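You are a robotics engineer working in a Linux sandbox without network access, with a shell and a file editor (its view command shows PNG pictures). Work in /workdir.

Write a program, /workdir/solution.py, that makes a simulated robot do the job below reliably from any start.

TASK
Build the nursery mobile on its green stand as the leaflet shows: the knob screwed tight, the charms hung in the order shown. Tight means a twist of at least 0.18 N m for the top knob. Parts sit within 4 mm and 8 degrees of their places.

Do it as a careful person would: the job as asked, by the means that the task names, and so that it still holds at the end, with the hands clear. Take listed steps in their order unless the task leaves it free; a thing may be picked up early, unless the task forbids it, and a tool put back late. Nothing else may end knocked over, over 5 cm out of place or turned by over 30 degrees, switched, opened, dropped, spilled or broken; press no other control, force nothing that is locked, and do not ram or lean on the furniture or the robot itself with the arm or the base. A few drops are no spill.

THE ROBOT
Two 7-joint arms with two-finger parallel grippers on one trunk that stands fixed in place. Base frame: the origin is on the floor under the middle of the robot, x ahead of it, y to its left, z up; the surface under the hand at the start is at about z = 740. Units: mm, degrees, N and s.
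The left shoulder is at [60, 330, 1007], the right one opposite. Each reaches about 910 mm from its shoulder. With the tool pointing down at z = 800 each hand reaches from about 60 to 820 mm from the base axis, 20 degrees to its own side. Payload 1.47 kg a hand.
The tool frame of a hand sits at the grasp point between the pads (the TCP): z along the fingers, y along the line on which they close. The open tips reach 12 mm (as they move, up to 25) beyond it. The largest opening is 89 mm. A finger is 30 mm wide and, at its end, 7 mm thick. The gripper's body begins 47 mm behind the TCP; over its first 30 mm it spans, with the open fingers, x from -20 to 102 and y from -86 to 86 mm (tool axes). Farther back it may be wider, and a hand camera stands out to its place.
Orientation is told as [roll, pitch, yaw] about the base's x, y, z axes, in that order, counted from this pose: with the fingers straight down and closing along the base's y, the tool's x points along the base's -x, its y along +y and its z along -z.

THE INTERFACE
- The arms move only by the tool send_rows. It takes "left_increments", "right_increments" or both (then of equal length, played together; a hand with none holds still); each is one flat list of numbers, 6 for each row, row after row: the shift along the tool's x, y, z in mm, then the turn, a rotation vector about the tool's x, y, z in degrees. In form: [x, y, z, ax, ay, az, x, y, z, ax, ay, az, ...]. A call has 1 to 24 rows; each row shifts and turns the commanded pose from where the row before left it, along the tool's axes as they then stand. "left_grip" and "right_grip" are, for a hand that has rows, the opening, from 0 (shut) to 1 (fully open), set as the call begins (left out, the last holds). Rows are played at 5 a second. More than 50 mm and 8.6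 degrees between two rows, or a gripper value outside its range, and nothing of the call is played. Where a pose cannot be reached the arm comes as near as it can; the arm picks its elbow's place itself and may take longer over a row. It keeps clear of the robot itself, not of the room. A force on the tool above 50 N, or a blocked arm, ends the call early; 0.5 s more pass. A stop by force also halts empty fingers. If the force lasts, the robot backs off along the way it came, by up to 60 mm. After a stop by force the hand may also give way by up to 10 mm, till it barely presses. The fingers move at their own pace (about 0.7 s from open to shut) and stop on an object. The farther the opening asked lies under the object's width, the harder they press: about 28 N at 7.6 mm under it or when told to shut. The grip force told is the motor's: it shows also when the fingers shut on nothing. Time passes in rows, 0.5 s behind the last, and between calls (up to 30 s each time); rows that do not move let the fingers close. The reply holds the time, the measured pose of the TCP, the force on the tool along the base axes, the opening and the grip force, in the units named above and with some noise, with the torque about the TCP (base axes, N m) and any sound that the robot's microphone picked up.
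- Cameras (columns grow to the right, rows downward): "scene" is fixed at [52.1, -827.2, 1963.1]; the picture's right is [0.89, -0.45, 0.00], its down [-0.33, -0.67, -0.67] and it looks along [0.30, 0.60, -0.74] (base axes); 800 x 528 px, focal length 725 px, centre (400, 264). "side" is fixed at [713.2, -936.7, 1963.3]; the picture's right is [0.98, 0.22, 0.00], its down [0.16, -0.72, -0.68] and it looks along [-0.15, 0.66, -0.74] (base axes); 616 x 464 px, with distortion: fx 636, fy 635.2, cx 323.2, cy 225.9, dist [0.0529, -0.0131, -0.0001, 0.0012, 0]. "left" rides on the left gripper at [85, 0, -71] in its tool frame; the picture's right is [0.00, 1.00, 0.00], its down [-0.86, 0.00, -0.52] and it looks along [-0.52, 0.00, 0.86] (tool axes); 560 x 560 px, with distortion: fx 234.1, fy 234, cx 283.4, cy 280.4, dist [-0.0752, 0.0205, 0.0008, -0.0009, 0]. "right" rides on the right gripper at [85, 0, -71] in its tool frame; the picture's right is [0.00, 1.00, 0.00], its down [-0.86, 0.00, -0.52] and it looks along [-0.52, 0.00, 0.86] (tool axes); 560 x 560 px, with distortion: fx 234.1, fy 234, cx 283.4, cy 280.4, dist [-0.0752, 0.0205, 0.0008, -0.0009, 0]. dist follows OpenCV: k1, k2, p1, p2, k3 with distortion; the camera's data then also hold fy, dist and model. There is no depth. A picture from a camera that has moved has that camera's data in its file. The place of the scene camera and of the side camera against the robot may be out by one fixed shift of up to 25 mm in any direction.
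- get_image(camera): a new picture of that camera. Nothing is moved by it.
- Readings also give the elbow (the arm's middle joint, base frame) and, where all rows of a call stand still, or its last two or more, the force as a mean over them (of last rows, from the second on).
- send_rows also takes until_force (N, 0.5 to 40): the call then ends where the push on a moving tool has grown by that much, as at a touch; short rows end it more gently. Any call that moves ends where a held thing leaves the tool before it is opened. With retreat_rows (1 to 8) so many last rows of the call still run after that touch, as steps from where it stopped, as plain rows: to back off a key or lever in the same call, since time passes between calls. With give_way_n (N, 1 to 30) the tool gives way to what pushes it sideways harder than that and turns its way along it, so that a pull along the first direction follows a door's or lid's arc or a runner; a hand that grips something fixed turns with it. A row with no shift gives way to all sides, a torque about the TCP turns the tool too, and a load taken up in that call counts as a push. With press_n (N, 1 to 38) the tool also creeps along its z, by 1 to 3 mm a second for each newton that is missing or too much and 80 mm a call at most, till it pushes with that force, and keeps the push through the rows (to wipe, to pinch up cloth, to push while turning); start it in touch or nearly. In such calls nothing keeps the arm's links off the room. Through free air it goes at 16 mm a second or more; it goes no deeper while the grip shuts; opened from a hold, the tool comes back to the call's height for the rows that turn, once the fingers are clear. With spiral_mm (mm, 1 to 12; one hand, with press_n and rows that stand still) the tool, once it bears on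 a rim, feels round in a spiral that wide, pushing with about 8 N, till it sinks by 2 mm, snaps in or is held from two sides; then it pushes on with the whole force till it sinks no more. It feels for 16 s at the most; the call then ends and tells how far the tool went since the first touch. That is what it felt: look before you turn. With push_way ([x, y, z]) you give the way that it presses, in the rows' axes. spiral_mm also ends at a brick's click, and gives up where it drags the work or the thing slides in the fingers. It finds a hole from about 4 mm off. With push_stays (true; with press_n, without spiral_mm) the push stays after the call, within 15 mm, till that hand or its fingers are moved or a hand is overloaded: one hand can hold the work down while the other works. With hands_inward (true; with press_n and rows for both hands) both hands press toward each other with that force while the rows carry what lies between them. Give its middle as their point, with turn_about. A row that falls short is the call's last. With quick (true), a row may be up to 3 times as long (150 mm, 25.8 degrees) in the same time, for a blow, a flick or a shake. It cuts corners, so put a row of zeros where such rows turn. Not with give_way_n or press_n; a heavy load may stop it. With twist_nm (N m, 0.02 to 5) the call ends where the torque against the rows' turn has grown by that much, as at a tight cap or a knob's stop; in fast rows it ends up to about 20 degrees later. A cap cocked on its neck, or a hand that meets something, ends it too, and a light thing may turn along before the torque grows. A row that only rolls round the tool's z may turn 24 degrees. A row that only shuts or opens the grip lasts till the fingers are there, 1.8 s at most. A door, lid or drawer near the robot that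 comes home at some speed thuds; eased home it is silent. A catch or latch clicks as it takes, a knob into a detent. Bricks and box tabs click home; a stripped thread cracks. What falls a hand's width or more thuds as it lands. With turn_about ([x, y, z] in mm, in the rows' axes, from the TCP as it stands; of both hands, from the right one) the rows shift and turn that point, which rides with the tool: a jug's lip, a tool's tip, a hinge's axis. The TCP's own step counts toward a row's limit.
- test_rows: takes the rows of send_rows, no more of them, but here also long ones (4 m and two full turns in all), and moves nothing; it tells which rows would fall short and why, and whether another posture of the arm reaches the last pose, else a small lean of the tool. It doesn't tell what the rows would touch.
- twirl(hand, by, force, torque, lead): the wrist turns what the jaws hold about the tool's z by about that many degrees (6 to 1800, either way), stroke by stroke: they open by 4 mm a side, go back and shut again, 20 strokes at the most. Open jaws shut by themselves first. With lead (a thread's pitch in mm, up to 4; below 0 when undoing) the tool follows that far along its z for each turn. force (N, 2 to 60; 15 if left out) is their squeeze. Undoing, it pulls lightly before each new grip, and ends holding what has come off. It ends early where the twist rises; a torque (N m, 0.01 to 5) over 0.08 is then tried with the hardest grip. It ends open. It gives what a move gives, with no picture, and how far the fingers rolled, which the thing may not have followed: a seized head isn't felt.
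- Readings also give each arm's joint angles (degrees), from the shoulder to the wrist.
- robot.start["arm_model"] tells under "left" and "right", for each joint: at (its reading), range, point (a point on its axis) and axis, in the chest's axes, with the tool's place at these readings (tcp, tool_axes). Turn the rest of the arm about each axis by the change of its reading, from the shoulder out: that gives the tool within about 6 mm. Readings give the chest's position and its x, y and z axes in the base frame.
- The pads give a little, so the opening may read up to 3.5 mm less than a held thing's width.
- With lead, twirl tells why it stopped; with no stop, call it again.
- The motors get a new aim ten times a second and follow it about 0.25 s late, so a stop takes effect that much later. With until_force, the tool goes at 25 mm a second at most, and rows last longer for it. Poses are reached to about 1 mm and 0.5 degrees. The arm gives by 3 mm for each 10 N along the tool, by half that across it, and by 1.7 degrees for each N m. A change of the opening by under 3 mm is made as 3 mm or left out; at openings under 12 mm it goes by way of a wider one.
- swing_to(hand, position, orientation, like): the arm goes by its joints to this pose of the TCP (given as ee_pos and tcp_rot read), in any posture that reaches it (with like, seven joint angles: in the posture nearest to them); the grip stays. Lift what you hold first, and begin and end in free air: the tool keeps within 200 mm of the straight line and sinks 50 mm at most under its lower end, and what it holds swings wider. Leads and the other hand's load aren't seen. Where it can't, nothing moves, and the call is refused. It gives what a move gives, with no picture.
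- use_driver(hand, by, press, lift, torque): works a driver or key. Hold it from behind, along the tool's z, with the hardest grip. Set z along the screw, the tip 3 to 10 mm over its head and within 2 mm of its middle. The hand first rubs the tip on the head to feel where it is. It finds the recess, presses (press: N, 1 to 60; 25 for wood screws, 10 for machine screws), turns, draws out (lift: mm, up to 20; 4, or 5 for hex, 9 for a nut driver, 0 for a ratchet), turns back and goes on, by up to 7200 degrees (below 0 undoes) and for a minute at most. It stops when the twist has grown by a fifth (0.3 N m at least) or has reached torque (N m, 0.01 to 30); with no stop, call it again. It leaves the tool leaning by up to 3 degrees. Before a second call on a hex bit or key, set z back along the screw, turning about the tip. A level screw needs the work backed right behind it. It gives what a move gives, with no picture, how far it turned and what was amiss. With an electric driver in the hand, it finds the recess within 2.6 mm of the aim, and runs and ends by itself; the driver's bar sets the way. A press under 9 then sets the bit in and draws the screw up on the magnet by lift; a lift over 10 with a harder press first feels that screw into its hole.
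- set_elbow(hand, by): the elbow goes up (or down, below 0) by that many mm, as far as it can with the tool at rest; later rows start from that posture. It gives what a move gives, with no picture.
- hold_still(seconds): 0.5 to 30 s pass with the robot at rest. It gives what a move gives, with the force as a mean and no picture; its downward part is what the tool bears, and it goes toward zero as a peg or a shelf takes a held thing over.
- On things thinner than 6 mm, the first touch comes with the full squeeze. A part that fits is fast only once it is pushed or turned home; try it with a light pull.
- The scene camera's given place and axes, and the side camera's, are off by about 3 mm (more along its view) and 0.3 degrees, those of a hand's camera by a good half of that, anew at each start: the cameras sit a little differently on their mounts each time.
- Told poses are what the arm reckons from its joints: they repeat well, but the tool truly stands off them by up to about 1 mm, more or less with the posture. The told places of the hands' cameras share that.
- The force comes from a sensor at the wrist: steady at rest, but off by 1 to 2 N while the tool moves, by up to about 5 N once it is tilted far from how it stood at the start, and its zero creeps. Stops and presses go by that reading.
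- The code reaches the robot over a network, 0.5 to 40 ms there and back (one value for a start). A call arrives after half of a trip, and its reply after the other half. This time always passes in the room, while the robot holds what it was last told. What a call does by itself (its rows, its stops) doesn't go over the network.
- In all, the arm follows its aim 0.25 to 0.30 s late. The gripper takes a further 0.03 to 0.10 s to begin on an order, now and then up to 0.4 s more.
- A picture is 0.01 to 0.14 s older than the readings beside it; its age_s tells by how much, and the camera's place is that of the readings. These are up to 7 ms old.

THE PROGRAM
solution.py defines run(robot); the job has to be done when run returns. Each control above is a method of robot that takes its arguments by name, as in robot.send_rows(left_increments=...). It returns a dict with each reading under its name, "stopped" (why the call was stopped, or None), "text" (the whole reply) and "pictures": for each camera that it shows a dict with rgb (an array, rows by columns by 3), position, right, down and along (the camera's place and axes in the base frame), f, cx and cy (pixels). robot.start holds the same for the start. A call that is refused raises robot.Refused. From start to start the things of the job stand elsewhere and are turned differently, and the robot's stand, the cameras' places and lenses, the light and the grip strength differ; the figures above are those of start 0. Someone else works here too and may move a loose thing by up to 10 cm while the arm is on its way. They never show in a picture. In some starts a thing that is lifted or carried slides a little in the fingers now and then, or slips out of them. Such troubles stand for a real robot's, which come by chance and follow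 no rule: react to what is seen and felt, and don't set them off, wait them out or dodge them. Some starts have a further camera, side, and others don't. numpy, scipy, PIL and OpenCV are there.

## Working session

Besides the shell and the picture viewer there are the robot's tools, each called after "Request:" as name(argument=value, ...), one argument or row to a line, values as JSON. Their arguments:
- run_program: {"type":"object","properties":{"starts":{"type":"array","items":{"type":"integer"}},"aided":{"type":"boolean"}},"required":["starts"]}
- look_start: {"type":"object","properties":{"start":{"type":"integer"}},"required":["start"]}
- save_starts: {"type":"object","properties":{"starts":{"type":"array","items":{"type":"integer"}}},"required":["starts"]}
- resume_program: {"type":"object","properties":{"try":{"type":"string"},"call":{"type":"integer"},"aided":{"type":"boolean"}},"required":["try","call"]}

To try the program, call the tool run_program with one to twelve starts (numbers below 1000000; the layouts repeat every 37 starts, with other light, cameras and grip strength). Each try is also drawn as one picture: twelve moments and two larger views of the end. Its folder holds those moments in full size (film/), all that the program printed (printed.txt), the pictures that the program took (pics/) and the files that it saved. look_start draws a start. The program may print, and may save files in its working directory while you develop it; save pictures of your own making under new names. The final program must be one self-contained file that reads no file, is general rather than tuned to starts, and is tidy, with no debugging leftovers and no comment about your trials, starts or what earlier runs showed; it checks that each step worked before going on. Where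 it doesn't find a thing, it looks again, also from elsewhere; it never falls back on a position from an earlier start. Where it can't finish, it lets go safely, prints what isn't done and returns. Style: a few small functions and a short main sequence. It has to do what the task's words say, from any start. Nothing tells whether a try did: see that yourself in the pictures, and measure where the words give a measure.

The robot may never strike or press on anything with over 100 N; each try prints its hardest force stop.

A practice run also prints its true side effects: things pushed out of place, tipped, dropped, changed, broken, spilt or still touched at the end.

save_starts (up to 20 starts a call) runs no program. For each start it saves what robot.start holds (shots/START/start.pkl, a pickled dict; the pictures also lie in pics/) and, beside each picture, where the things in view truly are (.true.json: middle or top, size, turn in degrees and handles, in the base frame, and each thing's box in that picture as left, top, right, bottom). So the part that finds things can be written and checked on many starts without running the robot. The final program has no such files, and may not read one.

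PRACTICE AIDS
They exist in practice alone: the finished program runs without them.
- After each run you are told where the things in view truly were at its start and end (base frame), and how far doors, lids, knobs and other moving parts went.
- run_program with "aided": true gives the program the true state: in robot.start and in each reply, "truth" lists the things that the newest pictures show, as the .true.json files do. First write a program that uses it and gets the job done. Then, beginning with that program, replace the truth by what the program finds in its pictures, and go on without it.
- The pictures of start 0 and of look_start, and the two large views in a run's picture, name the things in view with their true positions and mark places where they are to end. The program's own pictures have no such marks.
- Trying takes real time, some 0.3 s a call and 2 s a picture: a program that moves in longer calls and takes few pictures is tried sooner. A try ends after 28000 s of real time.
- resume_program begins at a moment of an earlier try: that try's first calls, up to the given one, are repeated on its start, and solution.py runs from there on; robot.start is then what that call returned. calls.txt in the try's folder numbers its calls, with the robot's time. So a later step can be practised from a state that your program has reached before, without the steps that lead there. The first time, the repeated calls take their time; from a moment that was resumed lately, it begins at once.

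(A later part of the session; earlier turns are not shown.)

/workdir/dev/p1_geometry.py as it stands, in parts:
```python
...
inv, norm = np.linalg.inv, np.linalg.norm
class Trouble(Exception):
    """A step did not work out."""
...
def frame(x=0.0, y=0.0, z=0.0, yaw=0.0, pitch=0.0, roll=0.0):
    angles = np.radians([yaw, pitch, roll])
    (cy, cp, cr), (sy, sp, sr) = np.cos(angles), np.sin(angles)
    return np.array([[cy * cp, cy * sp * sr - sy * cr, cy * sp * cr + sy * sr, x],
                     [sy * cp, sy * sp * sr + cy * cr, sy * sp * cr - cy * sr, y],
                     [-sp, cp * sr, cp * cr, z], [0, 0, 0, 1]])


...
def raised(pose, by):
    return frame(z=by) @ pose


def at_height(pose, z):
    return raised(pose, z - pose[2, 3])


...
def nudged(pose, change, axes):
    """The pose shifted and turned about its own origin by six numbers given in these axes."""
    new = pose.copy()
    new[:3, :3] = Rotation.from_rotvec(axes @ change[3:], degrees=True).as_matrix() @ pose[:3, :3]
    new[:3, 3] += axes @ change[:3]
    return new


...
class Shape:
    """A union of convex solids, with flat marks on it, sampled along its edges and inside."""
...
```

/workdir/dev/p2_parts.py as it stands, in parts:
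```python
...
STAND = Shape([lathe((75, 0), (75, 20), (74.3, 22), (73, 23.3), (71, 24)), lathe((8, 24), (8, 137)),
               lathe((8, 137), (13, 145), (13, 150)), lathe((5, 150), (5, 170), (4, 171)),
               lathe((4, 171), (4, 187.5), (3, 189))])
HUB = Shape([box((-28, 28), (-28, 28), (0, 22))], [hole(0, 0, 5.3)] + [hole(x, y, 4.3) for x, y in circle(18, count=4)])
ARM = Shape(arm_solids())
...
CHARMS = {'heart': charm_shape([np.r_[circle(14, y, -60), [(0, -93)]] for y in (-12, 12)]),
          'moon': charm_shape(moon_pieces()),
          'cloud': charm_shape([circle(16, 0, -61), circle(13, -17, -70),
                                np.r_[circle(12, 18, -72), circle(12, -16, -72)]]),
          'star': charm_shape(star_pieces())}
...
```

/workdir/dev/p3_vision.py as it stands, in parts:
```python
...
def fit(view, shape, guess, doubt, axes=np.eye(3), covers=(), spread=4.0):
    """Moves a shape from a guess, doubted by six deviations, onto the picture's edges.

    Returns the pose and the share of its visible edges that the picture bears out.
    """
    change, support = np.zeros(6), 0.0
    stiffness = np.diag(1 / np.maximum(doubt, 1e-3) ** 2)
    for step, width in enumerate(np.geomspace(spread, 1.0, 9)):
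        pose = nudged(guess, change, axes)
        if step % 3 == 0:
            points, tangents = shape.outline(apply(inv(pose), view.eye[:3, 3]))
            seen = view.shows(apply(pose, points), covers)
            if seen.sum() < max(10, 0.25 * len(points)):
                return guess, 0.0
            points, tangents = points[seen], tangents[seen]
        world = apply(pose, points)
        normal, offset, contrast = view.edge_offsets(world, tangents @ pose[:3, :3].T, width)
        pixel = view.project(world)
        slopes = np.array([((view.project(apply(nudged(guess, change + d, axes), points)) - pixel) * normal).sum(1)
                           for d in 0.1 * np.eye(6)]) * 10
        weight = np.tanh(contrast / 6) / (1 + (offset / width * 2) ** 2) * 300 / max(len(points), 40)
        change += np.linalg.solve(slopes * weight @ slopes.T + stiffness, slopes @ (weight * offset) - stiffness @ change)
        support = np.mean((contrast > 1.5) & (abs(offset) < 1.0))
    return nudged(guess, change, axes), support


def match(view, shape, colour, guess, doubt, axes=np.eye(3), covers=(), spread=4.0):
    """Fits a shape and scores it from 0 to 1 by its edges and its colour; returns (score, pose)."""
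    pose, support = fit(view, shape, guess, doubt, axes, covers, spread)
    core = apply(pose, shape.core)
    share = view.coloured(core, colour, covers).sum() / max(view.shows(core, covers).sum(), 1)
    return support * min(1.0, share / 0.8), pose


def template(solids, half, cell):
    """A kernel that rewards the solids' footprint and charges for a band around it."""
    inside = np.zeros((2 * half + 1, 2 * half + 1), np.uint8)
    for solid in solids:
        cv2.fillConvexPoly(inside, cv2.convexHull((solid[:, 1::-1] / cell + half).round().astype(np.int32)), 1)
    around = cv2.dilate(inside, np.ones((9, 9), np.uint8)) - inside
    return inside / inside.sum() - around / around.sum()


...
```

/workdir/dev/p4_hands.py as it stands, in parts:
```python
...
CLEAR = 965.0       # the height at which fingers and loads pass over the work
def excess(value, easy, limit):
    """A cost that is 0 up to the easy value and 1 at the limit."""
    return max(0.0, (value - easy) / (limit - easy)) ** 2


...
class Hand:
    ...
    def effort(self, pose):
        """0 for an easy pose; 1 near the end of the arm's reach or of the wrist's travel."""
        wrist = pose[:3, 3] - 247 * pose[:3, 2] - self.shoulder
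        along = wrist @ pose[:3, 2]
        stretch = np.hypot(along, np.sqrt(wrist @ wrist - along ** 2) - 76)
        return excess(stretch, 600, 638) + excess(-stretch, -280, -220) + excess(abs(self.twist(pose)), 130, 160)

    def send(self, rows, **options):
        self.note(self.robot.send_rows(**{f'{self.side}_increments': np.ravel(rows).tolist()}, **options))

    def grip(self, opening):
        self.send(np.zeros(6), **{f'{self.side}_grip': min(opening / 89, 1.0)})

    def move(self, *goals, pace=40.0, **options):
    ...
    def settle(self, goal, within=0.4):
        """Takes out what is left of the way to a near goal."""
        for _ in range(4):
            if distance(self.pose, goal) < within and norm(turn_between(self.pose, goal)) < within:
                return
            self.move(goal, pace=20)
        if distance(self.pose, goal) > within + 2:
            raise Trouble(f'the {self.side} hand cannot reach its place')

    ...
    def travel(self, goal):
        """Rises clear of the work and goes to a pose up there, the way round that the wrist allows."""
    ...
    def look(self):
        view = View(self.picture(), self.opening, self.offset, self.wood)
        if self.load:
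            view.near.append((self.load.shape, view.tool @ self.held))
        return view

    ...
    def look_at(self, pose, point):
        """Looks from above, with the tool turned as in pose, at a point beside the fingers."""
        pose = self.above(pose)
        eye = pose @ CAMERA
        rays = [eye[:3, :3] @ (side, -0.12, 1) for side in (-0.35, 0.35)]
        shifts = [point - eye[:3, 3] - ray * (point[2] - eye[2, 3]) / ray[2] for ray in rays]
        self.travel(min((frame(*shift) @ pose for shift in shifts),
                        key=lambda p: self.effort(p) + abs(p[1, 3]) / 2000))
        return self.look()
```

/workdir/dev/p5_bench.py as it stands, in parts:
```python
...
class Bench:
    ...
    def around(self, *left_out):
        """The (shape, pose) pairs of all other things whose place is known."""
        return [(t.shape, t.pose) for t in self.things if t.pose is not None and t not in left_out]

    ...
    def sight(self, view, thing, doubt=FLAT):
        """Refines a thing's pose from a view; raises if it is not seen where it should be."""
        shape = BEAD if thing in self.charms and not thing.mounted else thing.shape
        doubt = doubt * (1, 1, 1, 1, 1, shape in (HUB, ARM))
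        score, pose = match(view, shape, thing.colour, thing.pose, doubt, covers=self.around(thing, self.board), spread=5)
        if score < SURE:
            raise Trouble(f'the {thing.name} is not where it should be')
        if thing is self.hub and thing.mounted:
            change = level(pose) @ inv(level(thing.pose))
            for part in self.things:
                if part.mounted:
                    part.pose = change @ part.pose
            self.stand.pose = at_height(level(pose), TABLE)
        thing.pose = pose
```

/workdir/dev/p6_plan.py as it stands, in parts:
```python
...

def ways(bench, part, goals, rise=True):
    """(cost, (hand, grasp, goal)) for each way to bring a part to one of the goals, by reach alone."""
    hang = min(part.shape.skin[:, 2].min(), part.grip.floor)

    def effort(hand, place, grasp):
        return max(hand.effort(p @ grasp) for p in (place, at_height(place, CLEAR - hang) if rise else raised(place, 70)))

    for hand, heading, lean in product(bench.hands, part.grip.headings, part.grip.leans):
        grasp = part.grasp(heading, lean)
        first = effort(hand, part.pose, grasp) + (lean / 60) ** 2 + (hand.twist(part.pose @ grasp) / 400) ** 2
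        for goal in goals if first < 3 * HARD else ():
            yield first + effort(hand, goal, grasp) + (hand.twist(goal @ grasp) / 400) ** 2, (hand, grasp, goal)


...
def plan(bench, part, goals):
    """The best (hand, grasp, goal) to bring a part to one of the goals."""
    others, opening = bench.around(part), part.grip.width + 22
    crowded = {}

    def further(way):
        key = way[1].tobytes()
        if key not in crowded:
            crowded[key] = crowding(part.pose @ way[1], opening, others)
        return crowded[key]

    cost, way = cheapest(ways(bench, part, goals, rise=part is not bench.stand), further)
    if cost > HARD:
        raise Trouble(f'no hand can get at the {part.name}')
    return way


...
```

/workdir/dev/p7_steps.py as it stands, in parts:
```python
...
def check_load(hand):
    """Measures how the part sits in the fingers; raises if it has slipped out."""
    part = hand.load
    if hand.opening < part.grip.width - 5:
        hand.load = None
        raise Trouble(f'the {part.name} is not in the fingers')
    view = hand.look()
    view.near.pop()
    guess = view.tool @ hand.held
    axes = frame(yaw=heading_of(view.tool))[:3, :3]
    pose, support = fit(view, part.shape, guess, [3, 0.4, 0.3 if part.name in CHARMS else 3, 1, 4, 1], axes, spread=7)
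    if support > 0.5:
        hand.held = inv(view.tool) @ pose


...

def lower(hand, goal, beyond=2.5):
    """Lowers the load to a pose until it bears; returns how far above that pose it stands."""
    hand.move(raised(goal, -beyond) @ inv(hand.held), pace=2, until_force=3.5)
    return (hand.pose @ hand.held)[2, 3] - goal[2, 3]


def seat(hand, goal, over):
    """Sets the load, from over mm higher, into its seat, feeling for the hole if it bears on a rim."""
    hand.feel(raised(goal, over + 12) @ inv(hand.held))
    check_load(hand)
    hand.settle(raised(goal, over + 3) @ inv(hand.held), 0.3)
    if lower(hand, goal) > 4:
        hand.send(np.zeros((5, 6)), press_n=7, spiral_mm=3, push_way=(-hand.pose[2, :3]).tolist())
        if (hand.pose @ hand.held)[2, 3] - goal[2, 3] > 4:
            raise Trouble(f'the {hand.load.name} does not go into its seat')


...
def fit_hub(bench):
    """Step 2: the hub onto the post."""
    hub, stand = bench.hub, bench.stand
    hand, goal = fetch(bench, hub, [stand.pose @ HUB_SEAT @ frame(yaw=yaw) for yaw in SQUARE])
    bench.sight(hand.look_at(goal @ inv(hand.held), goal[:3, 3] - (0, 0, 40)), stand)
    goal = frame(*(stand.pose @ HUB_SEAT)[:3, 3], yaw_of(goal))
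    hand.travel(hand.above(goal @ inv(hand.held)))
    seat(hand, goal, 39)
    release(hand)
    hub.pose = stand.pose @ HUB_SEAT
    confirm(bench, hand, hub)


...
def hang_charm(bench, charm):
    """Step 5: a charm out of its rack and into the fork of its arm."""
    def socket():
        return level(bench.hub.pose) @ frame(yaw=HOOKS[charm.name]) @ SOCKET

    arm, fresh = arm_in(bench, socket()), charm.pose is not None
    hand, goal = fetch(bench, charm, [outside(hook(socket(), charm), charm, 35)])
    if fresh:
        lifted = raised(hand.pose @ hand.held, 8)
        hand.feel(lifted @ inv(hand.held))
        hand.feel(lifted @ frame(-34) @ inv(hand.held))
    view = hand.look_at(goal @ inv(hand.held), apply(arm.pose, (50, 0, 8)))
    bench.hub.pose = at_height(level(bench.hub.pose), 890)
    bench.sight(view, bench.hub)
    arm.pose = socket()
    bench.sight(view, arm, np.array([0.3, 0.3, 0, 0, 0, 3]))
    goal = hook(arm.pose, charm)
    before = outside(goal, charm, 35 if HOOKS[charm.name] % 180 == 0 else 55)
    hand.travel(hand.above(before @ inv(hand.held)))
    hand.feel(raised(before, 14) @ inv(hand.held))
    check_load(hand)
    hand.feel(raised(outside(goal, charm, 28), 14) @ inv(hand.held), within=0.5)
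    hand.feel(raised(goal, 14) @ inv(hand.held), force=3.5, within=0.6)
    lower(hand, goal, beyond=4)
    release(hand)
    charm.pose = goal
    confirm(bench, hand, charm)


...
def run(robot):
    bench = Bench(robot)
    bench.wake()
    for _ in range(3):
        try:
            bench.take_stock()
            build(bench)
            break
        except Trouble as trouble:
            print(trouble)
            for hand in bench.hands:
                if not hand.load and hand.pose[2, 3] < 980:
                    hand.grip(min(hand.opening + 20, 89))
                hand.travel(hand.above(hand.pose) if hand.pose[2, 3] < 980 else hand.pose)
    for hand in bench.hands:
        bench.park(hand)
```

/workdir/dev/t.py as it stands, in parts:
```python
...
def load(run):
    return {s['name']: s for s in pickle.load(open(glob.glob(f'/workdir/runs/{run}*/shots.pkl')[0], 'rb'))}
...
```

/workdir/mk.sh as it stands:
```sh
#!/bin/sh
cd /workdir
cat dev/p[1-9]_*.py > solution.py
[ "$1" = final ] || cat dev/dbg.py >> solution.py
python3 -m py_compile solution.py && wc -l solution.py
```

View /workdir/tmp/a.png

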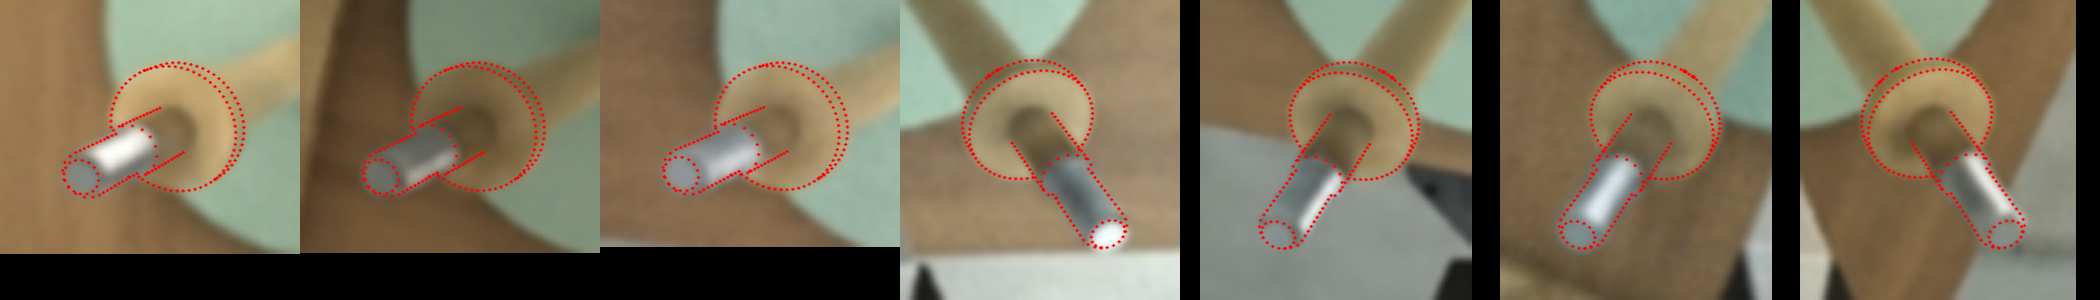

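```bash
cd /workdir; cat > dev/ed.py <<'EOF'
def sub(fn,a,b):
    fn='/workdir/dev/'+fn
    import glob; fn=glob.glob(fn+'*')[0]
    s=open(fn).read(); assert s.count(a)==1,(fn,a,s.count(a)); open(fn,'w').write(s.replace(a,b))
EOF
python3 - <<'EOF'
exec(open('dev/ed.py').read())
sub('p2',"HUB = Shape(","POST = Shape(STAND.solids[2:], spacing=1.5)\nHUB = Shape(")
sub('p3',"seen.sum() < max(10, 0.25 * len(points))","seen.sum() < max(10, 0.2 * len(points))")
sub('p3','''def template(''','''def best_of(trials, enough):
    """The best (score, pose) of a series, which is cut short by one that is good enough."""
    best = 0.0, None
    for trial in trials:
        if best[1] is None or trial[0] > best[0] + 0.03:
            best = trial
        if best[0] > enough:
            break
    return best


def template(''')
sub('p4','''    """A cost that is 0 up to the easy value and 1 at the limit."""
    return max(0.0, (value - easy) / (limit - easy)) ** 2
''','''    """A cost that is 0 up to the easy value, 1 at the limit, and steep beyond it."""
    share = max(0.0, (value - easy) / (limit - easy))
    return share ** 2 + 15 * max(0.0, share - 1)
''')
sub('p4','''np.ravel(rows).tolist()}, **options))
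''','''np.ravel(rows).tolist()}, **options))
        if self.load and self.opening < self.load.grip.width - 5:
            name, self.load = self.load.name, None
            raise Trouble(f'the {name} has slipped out of the fingers')
''')
sub('p4','''        rays = [eye[:3, :3] @ (side, -0.12, 1) for side in (-0.35, 0.35)]
        shifts = [point - eye[:3, 3] - ray * (point[2] - eye[2, 3]) / ray[2] for ray in rays]
        self.travel(min((frame(*shift) @ pose for shift in shifts),
                        key=lambda p: self.effort(p) + abs(p[1, 3]) / 2000))
''','''        options = []
        for side, up in product((-0.35, 0.35), (0.12, 0.45)):
            ray = eye[:3, :3] @ (side, -up, 1)
            place = frame(*(point - eye[:3, 3] - ray * (point[2] - eye[2, 3]) / ray[2])) @ pose
            options.append((self.effort(place) + 2 * up + abs(place[1, 3]) / 2000, place))
        self.travel(min(options, key=lambda option: option[0])[1])
''')
sub('p5','''        score, pose = match(view, shape, thing.colour, thing.pose, doubt, covers=self.around(thing, self.board), spread=5)
''','''        changes = [np.zeros(6)] + [sign * row for row in np.diag(np.minimum(doubt, 4)) if row.any() for sign in (1, -1)]
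        score, pose = best_of((match(view, shape, thing.colour, nudged(thing.pose, change, thing.pose[:3, :3]), doubt,
                                     covers=self.around(thing, self.board), spread=5) for change in changes), 0.74)
''')
sub('p6','''def ways(bench, part, goals, rise=True):''','''def ways(bench, part, goals):''')
sub('p6','''    hang = min(part.shape.skin[:, 2].min(), part.grip.floor)
''','''    lowest = part.grip.floor if part is bench.stand else part.shape.skin[:, 2].min()
''')
sub('p6',"at_height(place, CLEAR - hang) if rise else raised(place, 70)))","at_height(place, CLEAR - lowest)))")
sub('p6',", rise=part is not bench.stand","")
sub('p7','''    """Measures how the part sits in the fingers; raises if it has slipped out."""
    part = hand.load
    if hand.opening < part.grip.width - 5:
        hand.load = None
        raise Trouble(f'the {part.name} is not in the fingers')
    view = hand.look()
''','''    """Measures how the part sits in the fingers, in which it may have slid."""
    part, view = hand.load, hand.look()
''')
sub('p7','''    pose, support = fit(view, part.shape, guess, [3, 0.4, 0.3 if part.name in CHARMS else 3, 1, 4, 1], axes, spread=7)
''','''    doubt = [3, 0.4, 1 if part.name in CHARMS else 3, 1, 4, 1]
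    support, pose = best_of((fit(view, part.shape, nudged(guess, np.array([0, 0, -slide, 0, pitch, 0]), axes), doubt, axes,
                                 spread=6)[::-1] for pitch in (0, 7, -7) for slide in (0, 4, 8, 12)), 0.72)
''')
sub('p7','''def lower(hand, goal, beyond=2.5):''','''def lower(hand, goal, beyond=2.5, force=3.5):''')
sub('p7',"pace=2, until_force=3.5)\n    return","pace=2, until_force=force)\n    return")
sub('p7',"    if lower(hand, goal) > 4:\n","    if lower(hand, goal) > 4 and lower(hand, goal, force=8) > 4:\n")
sub('p7','''    bench.sight(hand.look_at(goal @ inv(hand.held), goal[:3, 3] - (0, 0, 40)), stand)
''','''    view = hand.look_at(goal @ inv(hand.held), goal[:3, 3])
    bench.sight(view, stand)
    stand.pose = fit(view, POST, stand.pose, [1.5, 1.5, 0, 0, 0, 0])[0]
''')
sub('p7',"raised(before, 14)","raised(before, 17)")
sub('p7',"28), 14)","28), 17)")
sub('p7',"raised(goal, 14)","raised(goal, 17)")
sub('p7',"for _ in range(3):\n        try","for _ in range(4):\n        try")
EOF
./mk.sh
```

```text
1150 solution.py
```

Request:
run_program(
  starts=[7,8,9,10,11,12,14,15,16,17,18,19],
)

```text
start 7: the program ran to its end; ended at 662 s after 369 calls; force stops 0; side effects: none; picture: runs/014_start7/film.png
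truly, at the start (base frame, mm): mobile stand middle [610.0, 14.0, 835.0], turned -172.0 degrees; mobile hub middle [445.0, -20.0, 751.0], turned -112.0 degrees; mobile arm middle [558.0, 519.0, 766.0], turned 9.0 degrees; mobile arm middle [565.0, 469.0, 766.0], turned 9.0 degrees; mobile arm middle [573.0, 420.0, 766.0], turned 9.0 degrees; mobile arm middle [581.0, 371.0, 766.0], turned 9.0 degrees; star charm middle [567.0, -279.0, 828.0], turned -78.0 degrees; cloud charm middle [539.0, -150.0, 832.0], turned -78.0 degrees; moon charm middle [580.0, -343.0, 827.0], turned -78.0 degrees; heart charm middle [553.0, -215.0, 827.0], turned -78.0 degrees; top knob middle [762.0, 109.0, 756.0], turned -148.0 degrees; charm stand middle [550.0, -249.0, 804.0], turned -168.0 degrees; parts board middle [571.0, 445.0, 755.0], turned -81.0 degrees
truly, at the end (base frame, mm): mobile stand middle [532.0, 79.0, 835.0], turned -171.0 degrees; mobile hub middle [532.0, 79.0, 901.0], turned -70.0 degrees; mobile arm middle [506.0, 149.0, 908.0], turned 110.0 degrees; mobile arm middle [602.0, 104.0, 908.0], turned 20.0 degrees; mobile arm middle [461.0, 53.0, 908.0], turned -160.0 degrees; mobile arm middle [557.0, 9.0, 908.0], turned -69.0 degrees; star charm middle [574.0, -33.0, 883.0], turned -70.0 degrees; cloud charm middle [645.0, 120.0, 887.0], turned -70.0 degrees; moon charm middle [491.0, 193.0, 882.0], turned -74.0 degrees; heart charm middle [418.0, 38.0, 883.0], turned -70.0 degrees; top knob middle [532.0, 79.0, 935.0], turned -46.0 degrees

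start 8: the program ran to its end; ended at 401 s after 236 calls; force stops 0; side effects: none; picture: runs/014_start8/film.png
truly, at the start (base frame, mm): mobile stand middle [616.0, -97.0, 835.0], turned 163.0 degrees; mobile hub middle [657.0, 83.0, 751.0], turned 29.0 degrees; mobile arm middle [584.0, 335.0, 766.0], turned 20.0 degrees; mobile arm middle [602.0, 288.0, 766.0], turned 20.0 degrees; mobile arm middle [619.0, 241.0, 766.0], turned 20.0 degrees; mobile arm middle [637.0, 194.0, 766.0], turned 20.0 degrees; star charm middle [567.0, -421.0, 828.0], turned -62.0 degrees; cloud charm middle [506.0, -305.0, 832.0], turned -62.0 degrees; moon charm middle [598.0, -479.0, 827.0], turned -62.0 degrees; heart charm middle [537.0, -363.0, 827.0], turned -62.0 degrees; top knob middle [448.0, 220.0, 756.0], turned -156.0 degrees; parts board middle [612.0, 265.0, 755.0], turned -70.0 degrees; charm stand middle [543.0, -397.0, 804.0], turned -152.0 degrees
truly, at the end (base frame, mm): mobile stand middle [612.0, -104.0, 835.0], turned 162.0 degrees; mobile hub middle [612.0, -104.0, 901.0], turned 6.0 degrees; mobile arm middle [605.0, -30.0, 906.0], turned 96.0 degrees; mobile arm middle [687.0, -96.0, 906.0], turned 6.0 degrees; mobile arm middle [538.0, -111.0, 906.0], turned -174.0 degrees; mobile arm middle [620.0, -178.0, 906.0], turned -84.0 degrees; star charm middle [567.0, -421.0, 828.0], turned -62.0 degrees; cloud charm middle [506.0, -305.0, 832.0], turned -62.0 degrees; moon charm middle [598.0, -479.0, 827.0], turned -62.0 degrees; heart charm middle [537.0, -363.0, 827.0], turned -62.0 degrees; top knob middle [379.0, 138.0, 757.0], turned 116.0 degrees; charm stand middle [543.0, -397.0, 804.0], turned -152.0 degrees
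the knob has slipped out of the fingers
the knob is not to be seen
the knob is not to be seen
the knob is not to be seen

start 9: the program ran to its end; ended at 680 s after 366 calls; force stops 0; side effects: none; picture: runs/014_start9/film.png
truly, at the start (base frame, mm): mobile stand middle [623.0, 58.0, 835.0], turned 2.0 degrees; mobile hub middle [512.0, 189.0, 751.0], turned -21.0 degrees; mobile arm middle [705.0, 429.0, 766.0], turned -9.0 degrees; mobile arm middle [697.0, 380.0, 766.0], turned -9.0 degrees; mobile arm middle [689.0, 330.0, 766.0], turned -9.0 degrees; mobile arm middle [681.0, 281.0, 766.0], turned -9.0 degrees; star charm middle [561.0, -274.0, 828.0], turned -97.0 degrees; cloud charm middle [578.0, -143.0, 832.0], turned -97.0 degrees; moon charm middle [553.0, -339.0, 827.0], turned -97.0 degrees; heart charm middle [569.0, -209.0, 827.0], turned -97.0 degrees; top knob middle [491.0, 317.0, 756.0], turned 116.0 degrees; charm stand middle [555.0, -240.0, 804.0], turned 173.0 degrees
truly, at the end (base frame, mm): mobile stand middle [622.0, 58.0, 835.0], turned 2.0 degrees; mobile hub middle [623.0, 58.0, 901.0], turned -68.0 degrees; mobile arm middle [593.0, 127.0, 908.0], turned 113.0 degrees; mobile arm middle [692.0, 86.0, 908.0], turned 22.0 degrees; mobile arm middle [554.0, 30.0, 908.0], turned -157.0 degrees; mobile arm middle [652.0, -11.0, 908.0], turned -67.0 degrees; star charm middle [670.0, -52.0, 883.0], turned -67.0 degrees; cloud charm middle [736.0, 103.0, 887.0], turned -68.0 degrees; moon charm middle [575.0, 170.0, 882.0], turned -67.0 degrees; heart charm middle [511.0, 13.0, 882.0], turned -67.0 degrees; top knob middle [622.0, 58.0, 935.0], turned 146.0 degrees
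the knob is not where it should be

start 10: the program ran to its end; ended at 807 s after 436 calls; force stops 0; side effects: mobile star is still touched; picture: runs/014_start10/film.png
truly, at the start (base frame, mm): mobile stand middle [714.0, 22.0, 835.0], turned 114.0 degrees; mobile hub middle [515.0, 218.0, 751.0], turned 58.0 degrees; mobile arm middle [667.0, 350.0, 766.0], turned 0.0 degrees; mobile arm middle [666.0, 300.0, 766.0], turned 0.0 degrees; mobile arm middle [666.0, 250.0, 766.0], turned 0.0 degrees; mobile arm middle [666.0, 200.0, 766.0], turned 0.0 degrees; star charm middle [617.0, -303.0, 828.0], turned -69.0 degrees; cloud charm middle [569.0, -180.0, 832.0], turned -69.0 degrees; moon charm middle [641.0, -364.0, 827.0], turned -69.0 degrees; heart charm middle [593.0, -242.0, 827.0], turned -69.0 degrees; top knob middle [637.0, 516.0, 756.0], turned -134.0 degrees; charm stand middle [596.0, -276.0, 804.0], turned -159.0 degrees
truly, at the end (base frame, mm): mobile stand middle [538.0, 37.0, 835.0], turned 111.0 degrees; mobile hub middle [538.0, 37.0, 901.0], turned 12.0 degrees; mobile arm middle [611.0, 54.0, 908.0], turned 13.0 degrees; mobile arm middle [523.0, 110.0, 908.0], turned 102.0 degrees; mobile arm middle [465.0, 21.0, 908.0], turned -167.0 degrees; mobile arm middle [554.0, -36.0, 908.0], turned -78.0 degrees; star charm middle [262.0, -420.0, 1031.0], turned -98.0 degrees; cloud charm middle [657.0, 64.0, 887.0], turned -78.0 degrees; moon charm middle [513.0, 156.0, 882.0], turned -78.0 degrees; heart charm middle [420.0, 12.0, 882.0], turned -77.0 degrees; top knob middle [538.0, 37.0, 935.0], turned -172.0 degrees
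the stand is not where it should be
the right hand met something on its way
the right hand met something on its way
the right hand met something on its way

start 11: the program ran to its end; ended at 391 s after 236 calls; force stops 0; side effects: none; picture: runs/014_start11/film.png
truly, at the start (base frame, mm): mobile stand middle [599.0, -49.0, 835.0], turned 154.0 degrees; mobile hub middle [565.0, 348.0, 751.0], turned -37.0 degrees; mobile arm middle [721.0, 398.0, 766.0], turned 7.0 degrees; mobile arm middle [728.0, 348.0, 766.0], turned 7.0 degrees; mobile arm middle [734.0, 299.0, 766.0], turned 7.0 degrees; mobile arm middle [741.0, 249.0, 766.0], turned 7.0 degrees; star charm middle [671.0, -391.0, 828.0], turned -108.0 degrees; cloud charm middle [712.0, -265.0, 832.0], turned -108.0 degrees; moon charm middle [651.0, -453.0, 827.0], turned -108.0 degrees; heart charm middle [692.0, -328.0, 827.0], turned -108.0 degrees; top knob middle [754.0, 9.0, 756.0], turned -89.0 degrees; charm stand middle [672.0, -356.0, 804.0], turned 162.0 degrees; parts board middle [732.0, 324.0, 755.0], turned -83.0 degrees
truly, at the end (base frame, mm): mobile stand middle [599.0, -49.0, 835.0], turned 154.0 degrees; mobile hub middle [599.0, -49.0, 901.0], turned -79.0 degrees; mobile arm middle [715.0, 396.0, 766.0], turned 9.0 degrees; mobile arm middle [672.0, -34.0, 906.0], turned 11.0 degrees; mobile arm middle [526.0, -64.0, 906.0], turned -169.0 degrees; mobile arm middle [614.0, -122.0, 906.0], turned -79.0 degrees; star charm middle [671.0, -391.0, 828.0], turned -108.0 degrees; cloud charm middle [712.0, -265.0, 832.0], turned -108.0 degrees; moon charm middle [651.0, -453.0, 827.0], turned -108.0 degrees; heart charm middle [692.0, -328.0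, 827.0], turned -108.0 degrees; top knob middle [754.0, 9.0, 756.0], turned -89.0 degrees
the fingers did not close on the hub
the arm has slipped out of the fingers
the left hand met something on its way
the left hand met something on its way

start 12: the program ran to its end; ended at 291 s after 176 calls; force stops 0; side effects: none; picture: runs/014_start12/film.png
truly, at the start (base frame, mm): mobile stand middle [551.0, 57.0, 835.0], turned -20.0 degrees; mobile hub middle [616.0, 216.0, 751.0], turned -44.0 degrees; mobile arm middle [591.0, 465.0, 766.0], turned 0.0 degrees; mobile arm middle [591.0, 415.0, 766.0], turned 0.0 degrees; mobile arm middle [591.0, 365.0, 766.0], turned 0.0 degrees; mobile arm middle [591.0, 315.0, 766.0], turned 0.0 degrees; star charm middle [627.0, -302.0, 828.0], turned -105.0 degrees; cloud charm middle [660.0, -175.0, 832.0], turned -105.0 degrees; moon charm middle [610.0, -366.0, 827.0], turned -105.0 degrees; heart charm middle [643.0, -239.0, 827.0], turned -105.0 degrees; top knob middle [403.0, 116.0, 756.0], turned 54.0 degrees; end knob middle [460.0, -676.0, 761.0], turned 28.0 degrees; knob rest middle [460.0, -710.0, 747.0], turned -90.0 degrees; ribbon rod middle [575.0, -709.0, 766.0], turned 90.0 degrees; parts board middle [593.0, 390.0, 755.0], turned -90.0 degrees; ribbon rod middle [645.0, -709.0, 766.0], turned 90.0 degrees
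truly, at the end (base frame, mm): mobile stand middle [551.0, 57.0, 835.0], turned -20.0 degrees; mobile hub middle [551.0, 57.0, 902.0], turned -72.0 degrees; mobile arm middle [591.0, 465.0, 766.0], turned 0.0 degrees; mobile arm middle [589.0, 165.0, 746.0], turned 20.0 degrees; mobile arm middle [479.0, 34.0, 904.0], turned -163.0 degrees; mobile arm middle [573.0, -14.0, 905.0], turned -72.0 degrees; star charm middle [627.0, -302.0, 828.0], turned -105.0 degrees; cloud charm middle [660.0, -175.0, 832.0], turned -105.0 degrees; moon charm middle [610.0, -366.0, 827.0], turned -105.0 degrees; heart charm middle [643.0, -239.0, 827.0], turned -105.0 degrees; top knob middle [403.0, 116.0, 756.0], turned 54.0 degrees
the arm has slipped out of the fingers
no hand can get at the arm
no hand can get at the arm
no hand can get at the arm

start 14: the program ran to its end; ended at 372 s after 213 calls; force stops 0; side effects: none; picture: runs/014_start14/film.png
truly, at the start (base frame, mm): mobile stand middle [718.0, 36.0, 835.0], turned 158.0 degrees; mobile hub middle [569.0, 103.0, 751.0], turned 169.0 degrees; mobile arm middle [697.0, 482.0, 766.0], turned -3.0 degrees; mobile arm middle [695.0, 432.0, 766.0], turned -3.0 degrees; mobile arm middle [692.0, 382.0, 766.0], turned -3.0 degrees; mobile arm middle [689.0, 332.0, 766.0], turned -3.0 degrees; star charm middle [726.0, -305.0, 828.0], turned -72.0 degrees; cloud charm middle [686.0, -180.0, 832.0], turned -72.0 degrees; moon charm middle [746.0, -368.0, 827.0], turned -72.0 degrees; heart charm middle [706.0, -243.0, 827.0], turned -72.0 degrees; top knob middle [596.0, 182.0, 756.0], turned 87.0 degrees; charm stand middle [706.0, -277.0, 804.0], turned -162.0 degrees
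truly, at the end (base frame, mm): mobile stand middle [540.0, -22.0, 835.0], turned 158.0 degrees; mobile hub middle [540.0, -22.0, 901.0], turned 99.0 degrees; mobile arm middle [722.0, 206.0, 753.0], turned 110.0 degrees; mobile arm middle [614.0, -10.0, 906.0], turned 9.0 degrees; mobile arm middle [466.0, -33.0, 906.0], turned -171.0 degrees; mobile arm middle [551.0, -95.0, 906.0], turned -81.0 degrees; star charm middle [726.0, -305.0, 828.0], turned -72.0 degrees; cloud charm middle [686.0, -180.0, 832.0], turned -72.0 degrees; moon charm middle [746.0, -368.0, 827.0], turned -72.0 degrees; heart charm middle [706.0, -243.0, 827.0], turned -72.0 degrees; top knob middle [596.0, 182.0, 756.0], turned 87.0 degrees
the arm has slipped out of the fingers
an arm is not to be seen
an arm is not to be seen
an arm is not to be seen

start 15: the program ran to its end; ended at 378 s after 242 calls; force stops 0; side effects: none; picture: runs/014_start15/film.png
truly, at the start (base frame, mm): mobile stand middle [699.0, 125.0, 835.0], turned -108.0 degrees; mobile hub middle [591.0, 296.0, 751.0], turned -155.0 degrees; mobile arm middle [740.0, 548.0, 766.0], turned -20.0 degrees; mobile arm middle [723.0, 501.0, 766.0], turned -20.0 degrees; mobile arm middle [706.0, 454.0, 766.0], turned -20.0 degrees; mobile arm middle [689.0, 407.0, 766.0], turned -20.0 degrees; star charm middle [527.0, -166.0, 828.0], turned -72.0 degrees; cloud charm middle [486.0, -40.0, 832.0], turned -72.0 degrees; moon charm middle [547.0, -228.0, 827.0], turned -72.0 degrees; heart charm middle [507.0, -103.0, 827.0], turned -72.0 degrees; top knob middle [523.0, 68.0, 756.0], turned 40.0 degrees; charm stand middle [507.0, -137.0, 804.0], turned -162.0 degrees
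truly, at the end (base frame, mm): mobile stand middle [651.0, 178.0, 835.0], turned -107.0 degrees; mobile hub middle [651.0, 178.0, 901.0], turned 123.0 degrees; mobile arm middle [714.0, 219.0, 906.0], turned 33.0 degrees; mobile arm middle [611.0, 241.0, 906.0], turned 123.0 degrees; mobile arm middle [588.0, 138.0, 906.0], turned -147.0 degrees; mobile arm middle [692.0, 116.0, 906.0], turned -57.0 degrees; star charm middle [527.0, -166.0, 828.0], turned -72.0 degrees; cloud charm middle [486.0, -40.0, 832.0], turned -72.0 degrees; moon charm middle [547.0, -228.0, 827.0], turned -72.0 degrees; heart charm middle [507.0, -103.0, 827.0], turned -72.0 degrees; top knob middle [523.0, 68.0, 756.0], turned 40.0 degrees
no hand can get at the knob
no hand can get at the knob
no hand can get at the knob
no hand can get at the knob

start 16: the program ran to its end; ended at 577 s after 311 calls; force stops 0; side effects: none; picture: runs/014_start16/film.png
truly, at the start (base frame, mm): mobile stand middle [687.0, -30.0, 835.0], turned 70.0 degrees; mobile hub middle [513.0, -99.0, 751.0], turned 91.0 degrees; mobile arm middle [699.0, 401.0, 766.0], turned 5.0 degrees; mobile arm middle [703.0, 351.0, 766.0], turned 5.0 degrees; mobile arm middle [708.0, 301.0, 766.0], turned 5.0 degrees; mobile arm middle [713.0, 252.0, 766.0], turned 5.0 degrees; star charm middle [564.0, -373.0, 828.0], turned -88.0 degrees; cloud charm middle [558.0, -241.0, 832.0], turned -88.0 degrees; moon charm middle [567.0, -438.0, 827.0], turned -88.0 degrees; heart charm middle [561.0, -307.0, 827.0], turned -88.0 degrees; top knob middle [567.0, 277.0, 756.0], turned 20.0 degrees; charm stand middle [553.0, -340.0, 804.0], turned -178.0 degrees; parts board middle [707.0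, 326.0, 755.0], turned -85.0 degrees
truly, at the end (base frame, mm): mobile stand middle [561.0, 20.0, 835.0], turned 71.0 degrees; mobile hub middle [561.0, 20.0, 901.0], turned 104.0 degrees; mobile arm middle [542.0, 92.0, 908.0], turned 105.0 degrees; mobile arm middle [633.0, 38.0, 908.0], turned 14.0 degrees; mobile arm middle [488.0, 1.0, 908.0], turned -166.0 degrees; mobile arm middle [580.0, -53.0, 908.0], turned -75.0 degrees; star charm middle [564.0, -373.0, 828.0], turned -88.0 degrees; cloud charm middle [558.0, -241.0, 832.0], turned -88.0 degrees; moon charm middle [494.0, -346.0, 751.0], turned -176.0 degrees; heart charm middle [444.0, -10.0, 882.0], turned -76.0 degrees; top knob middle [561.0, 20.0, 935.0], turned 54.0 degrees; charm stand middle [553.0, -340.0, 804.0], turned -178.0 degrees
the moon has slipped out of the fingers
ine 47, in at_height
    return raised(pose, z - pose[2, 3])
                            ~~~~^^^^^^
TypeError: 'NoneType' object is not subscriptable

start 17: the program ran to its end; ended at 289 s after 162 calls; force stops 0; side effects: none; picture: runs/014_start17/film.png
truly, at the start (base frame, mm): mobile stand middle [615.0, 27.0, 835.0], turned -107.0 degrees; mobile hub middle [541.0, 384.0, 751.0], turned -147.0 degrees; mobile arm middle [693.0, 508.0, 766.0], turned -1.0 degrees; mobile arm middle [693.0, 458.0, 766.0], turned -1.0 degrees; mobile arm middle [692.0, 408.0, 766.0], turned -1.0 degrees; mobile arm middle [692.0, 358.0, 766.0], turned -1.0 degrees; star charm middle [587.0, -270.0, 828.0], turned -107.0 degrees; cloud charm middle [626.0, -143.0, 832.0], turned -107.0 degrees; moon charm middle [567.0, -332.0, 827.0], turned -107.0 degrees; heart charm middle [606.0, -206.0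, 827.0], turned -107.0 degrees; top knob middle [795.0, 143.0, 756.0], turned 89.0 degrees; parts board middle [694.0, 433.0, 755.0], turned -91.0 degrees; end knob middle [560.0, -676.0, 761.0], turned 28.0 degrees; knob rest middle [560.0, -710.0, 747.0], turned -90.0 degrees; nursery mobile leaflet middle [953.0, 330.0, 873.0], turned -95.0 degrees
truly, at the end (base frame, mm): mobile stand middle [600.0, 80.0, 835.0], turned -108.0 degrees; mobile hub middle [600.0, 81.0, 901.0], turned 112.0 degrees; mobile arm middle [693.0, 508.0, 766.0], turned 0.0 degrees; mobile arm middle [693.0, 458.0, 766.0], turned 0.0 degrees; mobile arm middle [692.0, 408.0, 766.0], turned 0.0 degrees; mobile arm middle [687.0, 358.0, 766.0], turned -6.0 degrees; star charm middle [587.0, -270.0, 828.0], turned -107.0 degrees; cloud charm middle [626.0, -143.0, 832.0], turned -107.0 degrees; moon charm middle [567.0, -332.0, 827.0], turned -107.0 degrees; heart charm middle [606.0, -206.0, 827.0], turned -107.0 degrees; top knob middle [795.0, 143.0, 756.0], turned 89.0 degrees
the stand is not where it should be
the hub has slipped out of the fingers
the arm has slipped out of the fingers
the left hand met something on its way

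start 18: the program ran to its end; ended at 651 s after 346 calls; force stops 0; side effects: mobile moon is still touched; picture: runs/014_start18/film.png
truly, at the start (base frame, mm): mobile stand middle [745.0, 198.0, 835.0], turned 162.0 degrees; mobile hub middle [757.0, 635.0, 751.0], turned -17.0 degrees; mobile arm middle [729.0, 509.0, 766.0], turned -2.0 degrees; mobile arm middle [727.0, 459.0, 766.0], turned -2.0 degrees; mobile arm middle [725.0, 409.0, 766.0], turned -2.0 degrees; mobile arm middle [723.0, 359.0, 766.0], turned -2.0 degrees; star charm middle [607.0, -241.0, 828.0], turned -69.0 degrees; cloud charm middle [560.0, -118.0, 832.0], turned -69.0 degrees; moon charm middle [631.0, -302.0, 827.0], turned -69.0 degrees; heart charm middle [584.0, -179.0, 827.0], turned -69.0 degrees; top knob middle [543.0, 147.0, 756.0], turned -114.0 degrees; charm stand middle [586.0, -214.0, 804.0], turned -159.0 degrees
truly, at the end (base frame, mm): mobile stand middle [539.0, 300.0, 835.0], turned 160.0 degrees; mobile hub middle [539.0, 300.0, 901.0], turned -139.0 degrees; mobile arm middle [595.0, 350.0, 908.0], turned 42.0 degrees; mobile arm middle [588.0, 244.0, 908.0], turned -48.0 degrees; mobile arm middle [489.0, 356.0, 908.0], turned 132.0 degrees; mobile arm middle [483.0, 250.0, 908.0], turned -138.0 degrees; star charm middle [607.0, -241.0, 828.0], turned -69.0 degrees; cloud charm middle [560.0, -118.0, 832.0], turned -69.0 degrees; moon charm middle [241.0, -421.0, 1038.0], turned -92.0 degrees; heart charm middle [449.0, 219.0, 883.0], turned -47.0 degrees; top knob middle [539.0, 300.0, 935.0], turned -24.0 degrees
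no hand can get at the moon
no hand can get at the moon
no hand can get at the moon
the right hand cannot reach its place

start 19: the program ran to its end; ended at 647 s after 337 calls; force stops 0; side effects: none; picture: runs/014_start19/film.png
truly, at the start (base frame, mm): mobile stand middle [548.0, -71.0, 835.0], turned -54.0 degrees; mobile hub middle [433.0, 364.0, 751.0], turned 87.0 degrees; mobile arm middle [581.0, 392.0, 766.0], turned 1.0 degrees; mobile arm middle [582.0, 342.0, 766.0], turned 1.0 degrees; mobile arm middle [582.0, 292.0, 766.0], turned 1.0 degrees; mobile arm middle [583.0, 242.0, 766.0], turned 1.0 degrees; star charm middle [695.0, -398.0, 828.0], turned -72.0 degrees; cloud charm middle [653.0, -273.0, 832.0], turned -72.0 degrees; moon charm middle [716.0, -461.0, 827.0], turned -72.0 degrees; heart charm middle [674.0, -336.0, 827.0], turned -72.0 degrees; top knob middle [613.0, 130.0, 756.0], turned -20.0 degrees; end knob middle [460.0, -776.0, 761.0], turned 28.0 degrees; knob rest middle [460.0, -810.0, 747.0], turned -90.0 degrees; parts board middle [584.0, 317.0, 755.0], turned -89.0 degrees; ribbon rod middle [575.0, -809.0, 766.0], turned 90.0 degrees; ribbon rod middle [645.0, -809.0, 766.0], turned 90.0 degrees
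truly, at the end (base frame, mm): mobile stand middle [548.0, -70.0, 835.0], turned -54.0 degrees; mobile hub middle [548.0, -69.0, 901.0], turned 6.0 degrees; mobile arm middle [541.0, 5.0, 908.0], turned 96.0 degrees; mobile arm middle [623.0, -62.0, 908.0], turned 6.0 degrees; mobile arm middle [474.0, -78.0, 908.0], turned -173.0 degrees; mobile arm middle [556.0, -144.0, 908.0], turned -84.0 degrees; star charm middle [561.0, -189.0, 883.0], turned -84.0 degrees; cloud charm middle [667.0, -57.0, 887.0], turned -83.0 degrees; moon charm middle [536.0, 49.0, 882.0], turned -84.0 degrees; heart charm middle [427.0, -83.0, 882.0], turned -81.0 degrees; top knob middle [548.0, -70.0, 935.0], turned -18.0 degrees
```

```bash
cd /workdir; cat > lg.sh <<'EOF'
#!/bin/bash
for d in $(ls -d /workdir/runs/$1_start* | sort -V); do echo "== $(basename $d)"; grep -hE "TROUBLE|EXC|SHORT|SOUND|Error|spiral|left the tool" $d/log.txt | sed -E "s/\{'press_n[^}]*\}/spiral/; s/J \[[^]]*\]//; s/stopped in row.*the (left|right) tool went//; s/'build', //" | uniq -f2 -w 20 | cut -c1-170 | head -${2:-8}; done
EOF
chmod +x lg.sh; ./lg.sh 014
```

```text
== 014_start7
== 014_start8
 275.1 c165     send_rows left spiral [606.5 -43.  925. ] F [-2.0, 0.2, 8.9] w 12.0   the left tool went since the first touch: [-2.2, -4.4, -5.2]
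 306.5 c183     send_rows right {} [446.  216.8 965.8] F [-0.5, -0.4, 0.0] w 0.0  stopped in row 8 (right hand): the held thing left the tool; the commanded pose is now t
 306.5 c183     SOUND ['heard: thud']
 306.5 c183 TROUBLE #34 ('the knob has slipped out of the fingers',) ['look_at', 'travel', 'move', 'send'] last match 0.92
 333.2 c202 TROUBLE #40 ('the knob is not to be seen',) ['take_stock', 'place'] last match 0.16
 362.9 c218 TROUBLE #46 ('the knob is not to be seen',) ['take_stock', 'place'] last match 0.21
 392.3 c234 TROUBLE #52 ('the knob is not to be seen',) ['take_stock', 'place'] last match 0.15
== 014_start9
 258.6 c168 TROUBLE #34 ('the knob is not where it should be',) ['start_knob', 'fetch', 'sight'] last match 0.00
== 014_start10
  75.2 c44 TROUBLE #11 ('the stand is not where it should be',) ['set_stand', 'confirm', 'sight'] last match 0.15
 720.6 c387 TROUBLE #71 ('the right hand met something on its way',) ['hang_charm', 'feel'] last match 0.95
 760.4 c409 TROUBLE #78 ('the right hand met something on its way',) ['hang_charm', 'feel'] last match 0.96
 798.8 c431 TROUBLE #85 ('the right hand met something on its way',) ['hang_charm', 'feel'] last match 0.84
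== 014_start11
  60.9 c32 TROUBLE #9 ('the fingers did not close on the hub',) ['fit_hub', 'fetch'] last match 0.99
 284.1 c178     send_rows left {} [707.  396.2 883.4] F [-0.2, 0.4, -0.4] w 0.0  stopped in row 5 (left hand): the held thing left the tool; the commanded pose is now the
 284.1 c178 TROUBLE #37 ('the arm has slipped out of the fingers',) ['look_at', 'travel', 'move', 'send'] last match 0.89
 332.5 c204 TROUBLE #45 ('the left hand met something on its way',) ['fit_arm', 'fetch', 'feel'] last match 0.94
 382.7 c231 TROUBLE #53 ('the left hand met something on its way',) ['fit_arm', 'fetch', 'feel'] last match 0.90
== 014_start12
 189.4 c125     send_rows left {} [ 566.8  123.5 1000.4] F [-0.2, 0.0, 0.0] w 0.0  stopped in row 9 (left hand): the held thing left the tool; the commanded pose is now t
 189.4 c125     SOUND ['heard: thud']
 189.4 c125 TROUBLE #24 ('the arm has slipped out of the fingers',) ['look_at', 'travel', 'move', 'send'] last match 0.87
 213.2 c142 TROUBLE #30 ('no hand can get at the arm',) ['fit_arm', 'fetch', 'plan'] last match 0.33
 246.0 c158 TROUBLE #36 ('no hand can get at the arm',) ['fit_arm', 'fetch', 'plan'] last match 0.34
 278.2 c174 TROUBLE #42 ('no hand can get at the arm',) ['fit_arm', 'fetch', 'plan'] last match 0.32
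== 014_start14
 270.1 c161     send_rows left {} [ 579.7  210.  1002. ] F [-0.1, 0.1, 0.0] w 0.0  stopped in row 9 (left hand): the held thing left the tool; the commanded pose is now t
 270.1 c161     SOUND ['heard: thud, thud']
 270.1 c161 TROUBLE #33 ('the arm has slipped out of the fingers',) ['look_at', 'travel', 'move', 'send'] last match 0.94
 295.5 c178 TROUBLE #39 ('an arm is not to be seen',) ['take_stock', 'find_arms'] last match 0.06
 329.4 c195 TROUBLE #45 ('an arm is not to be seen',) ['take_stock', 'find_arms'] last match 0.27
 362.3 c211 TROUBLE #51 ('an arm is not to be seen',) ['take_stock', 'find_arms'] last match 0.20
== 014_start15
 277.6 c190 TROUBLE #36 ('no hand can get at the knob',) ['start_knob', 'fetch', 'plan'] last match 0.88
 305.0 c207 TROUBLE #42 ('no hand can get at the knob',) ['start_knob', 'fetch', 'plan'] last match 0.29
 337.4 c224 TROUBLE #48 ('no hand can get at the knob',) ['start_knob', 'fetch', 'plan'] last match 0.29
 369.0 c240 TROUBLE #54 ('no hand can get at the knob',) ['start_knob', 'fetch', 'plan'] last match 0.31
== 014_start16
 554.5 c293     send_rows right {} [ 526.2 -440.7  983.4] F [-0.2, -0.8, -0.7] w 0.0  stopped in row 4 (right hand): the held thing left the tool; the commanded pose is n
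 554.5 c293 TROUBLE #50 ('the moon has slipped out of the fingers',) ['look_at', 'travel', 'move', 'send'] last match 0.95
 577.3 c311 EXC for cost, option in sorted(options, key=lambda o: o[0]):
TypeError: 'NoneType' object is not subscriptable
== 014_start17
  48.2 c25 TROUBLE #8 ('the stand is not where it should be',) ['set_stand', 'fetch', 'sight'] last match 0.07
 134.2 c75     send_rows left {} [540.  383.7 930.1] F [-0.4, 0.0, 0.1] w 0.0  stopped in row 7 (left hand): the held thing left the tool; the commanded pose is now the 
 134.2 c75     SOUND ['heard: thud']
 134.2 c75 TROUBLE #20 ('the hub has slipped out of the fingers',) ['look_at', 'travel', 'move', 'send'] last match 1.00
 230.4 c132     send_rows left {} [ 673.4  357.6 1003.7] F [-0.5, 0.7, 0.4] w 0.0  stopped in row 9 (left hand): the held thing left the tool; the commanded pose is now t
 230.4 c132     SOUND ['heard: thud']
 230.4 c132 TROUBLE #33 ('the arm has slipped out of the fingers',) ['look_at', 'travel', 'move', 'send'] last match 0.94
 278.4 c157 TROUBLE #41 ('the left hand met something on its way',) ['fit_arm', 'fetch', 'feel'] last match 0.96
== 014_start18
 529.5 c265 TROUBLE #48 ('no hand can get at the moon',) ['hang_charm', 'fetch', 'plan'] last match 0.84
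 553.6 c281 TROUBLE #54 ('no hand can get at the moon',) ['hang_charm', 'fetch', 'plan'] last match 0.31
 578.9 c297 TROUBLE #60 ('no hand can get at the moon',) ['hang_charm', 'fetch', 'plan'] last match 0.37
 631.9 c331     SHORT right [ 419.2  422.  1092.4] [ 66  62  13  22 -34  57  34] ['right hand out of reach, approached as far as the arm can: row 1 (row 1: the arm is str
 636.7 c337 TROUBLE #69 ('the right hand cannot reach its place',) ['hang_charm', 'feel', 'settle'] last match 0.74
 638.5 c339     SHORT left [ 279.5  424.9 1102.7] [ -5 -48 -12 132  -6  94 -14] ['left hand out of reach, approached as far as the arm can: row 1 (row 1: the arm would me
== 014_start19
 103.0 c48     send_rows left spiral [548.  -69.3 915.5] F [0.0, -0.2, 7.3] w 56.0   the left tool went since the first touch: [-0.2, 3.4, -1.6]
```

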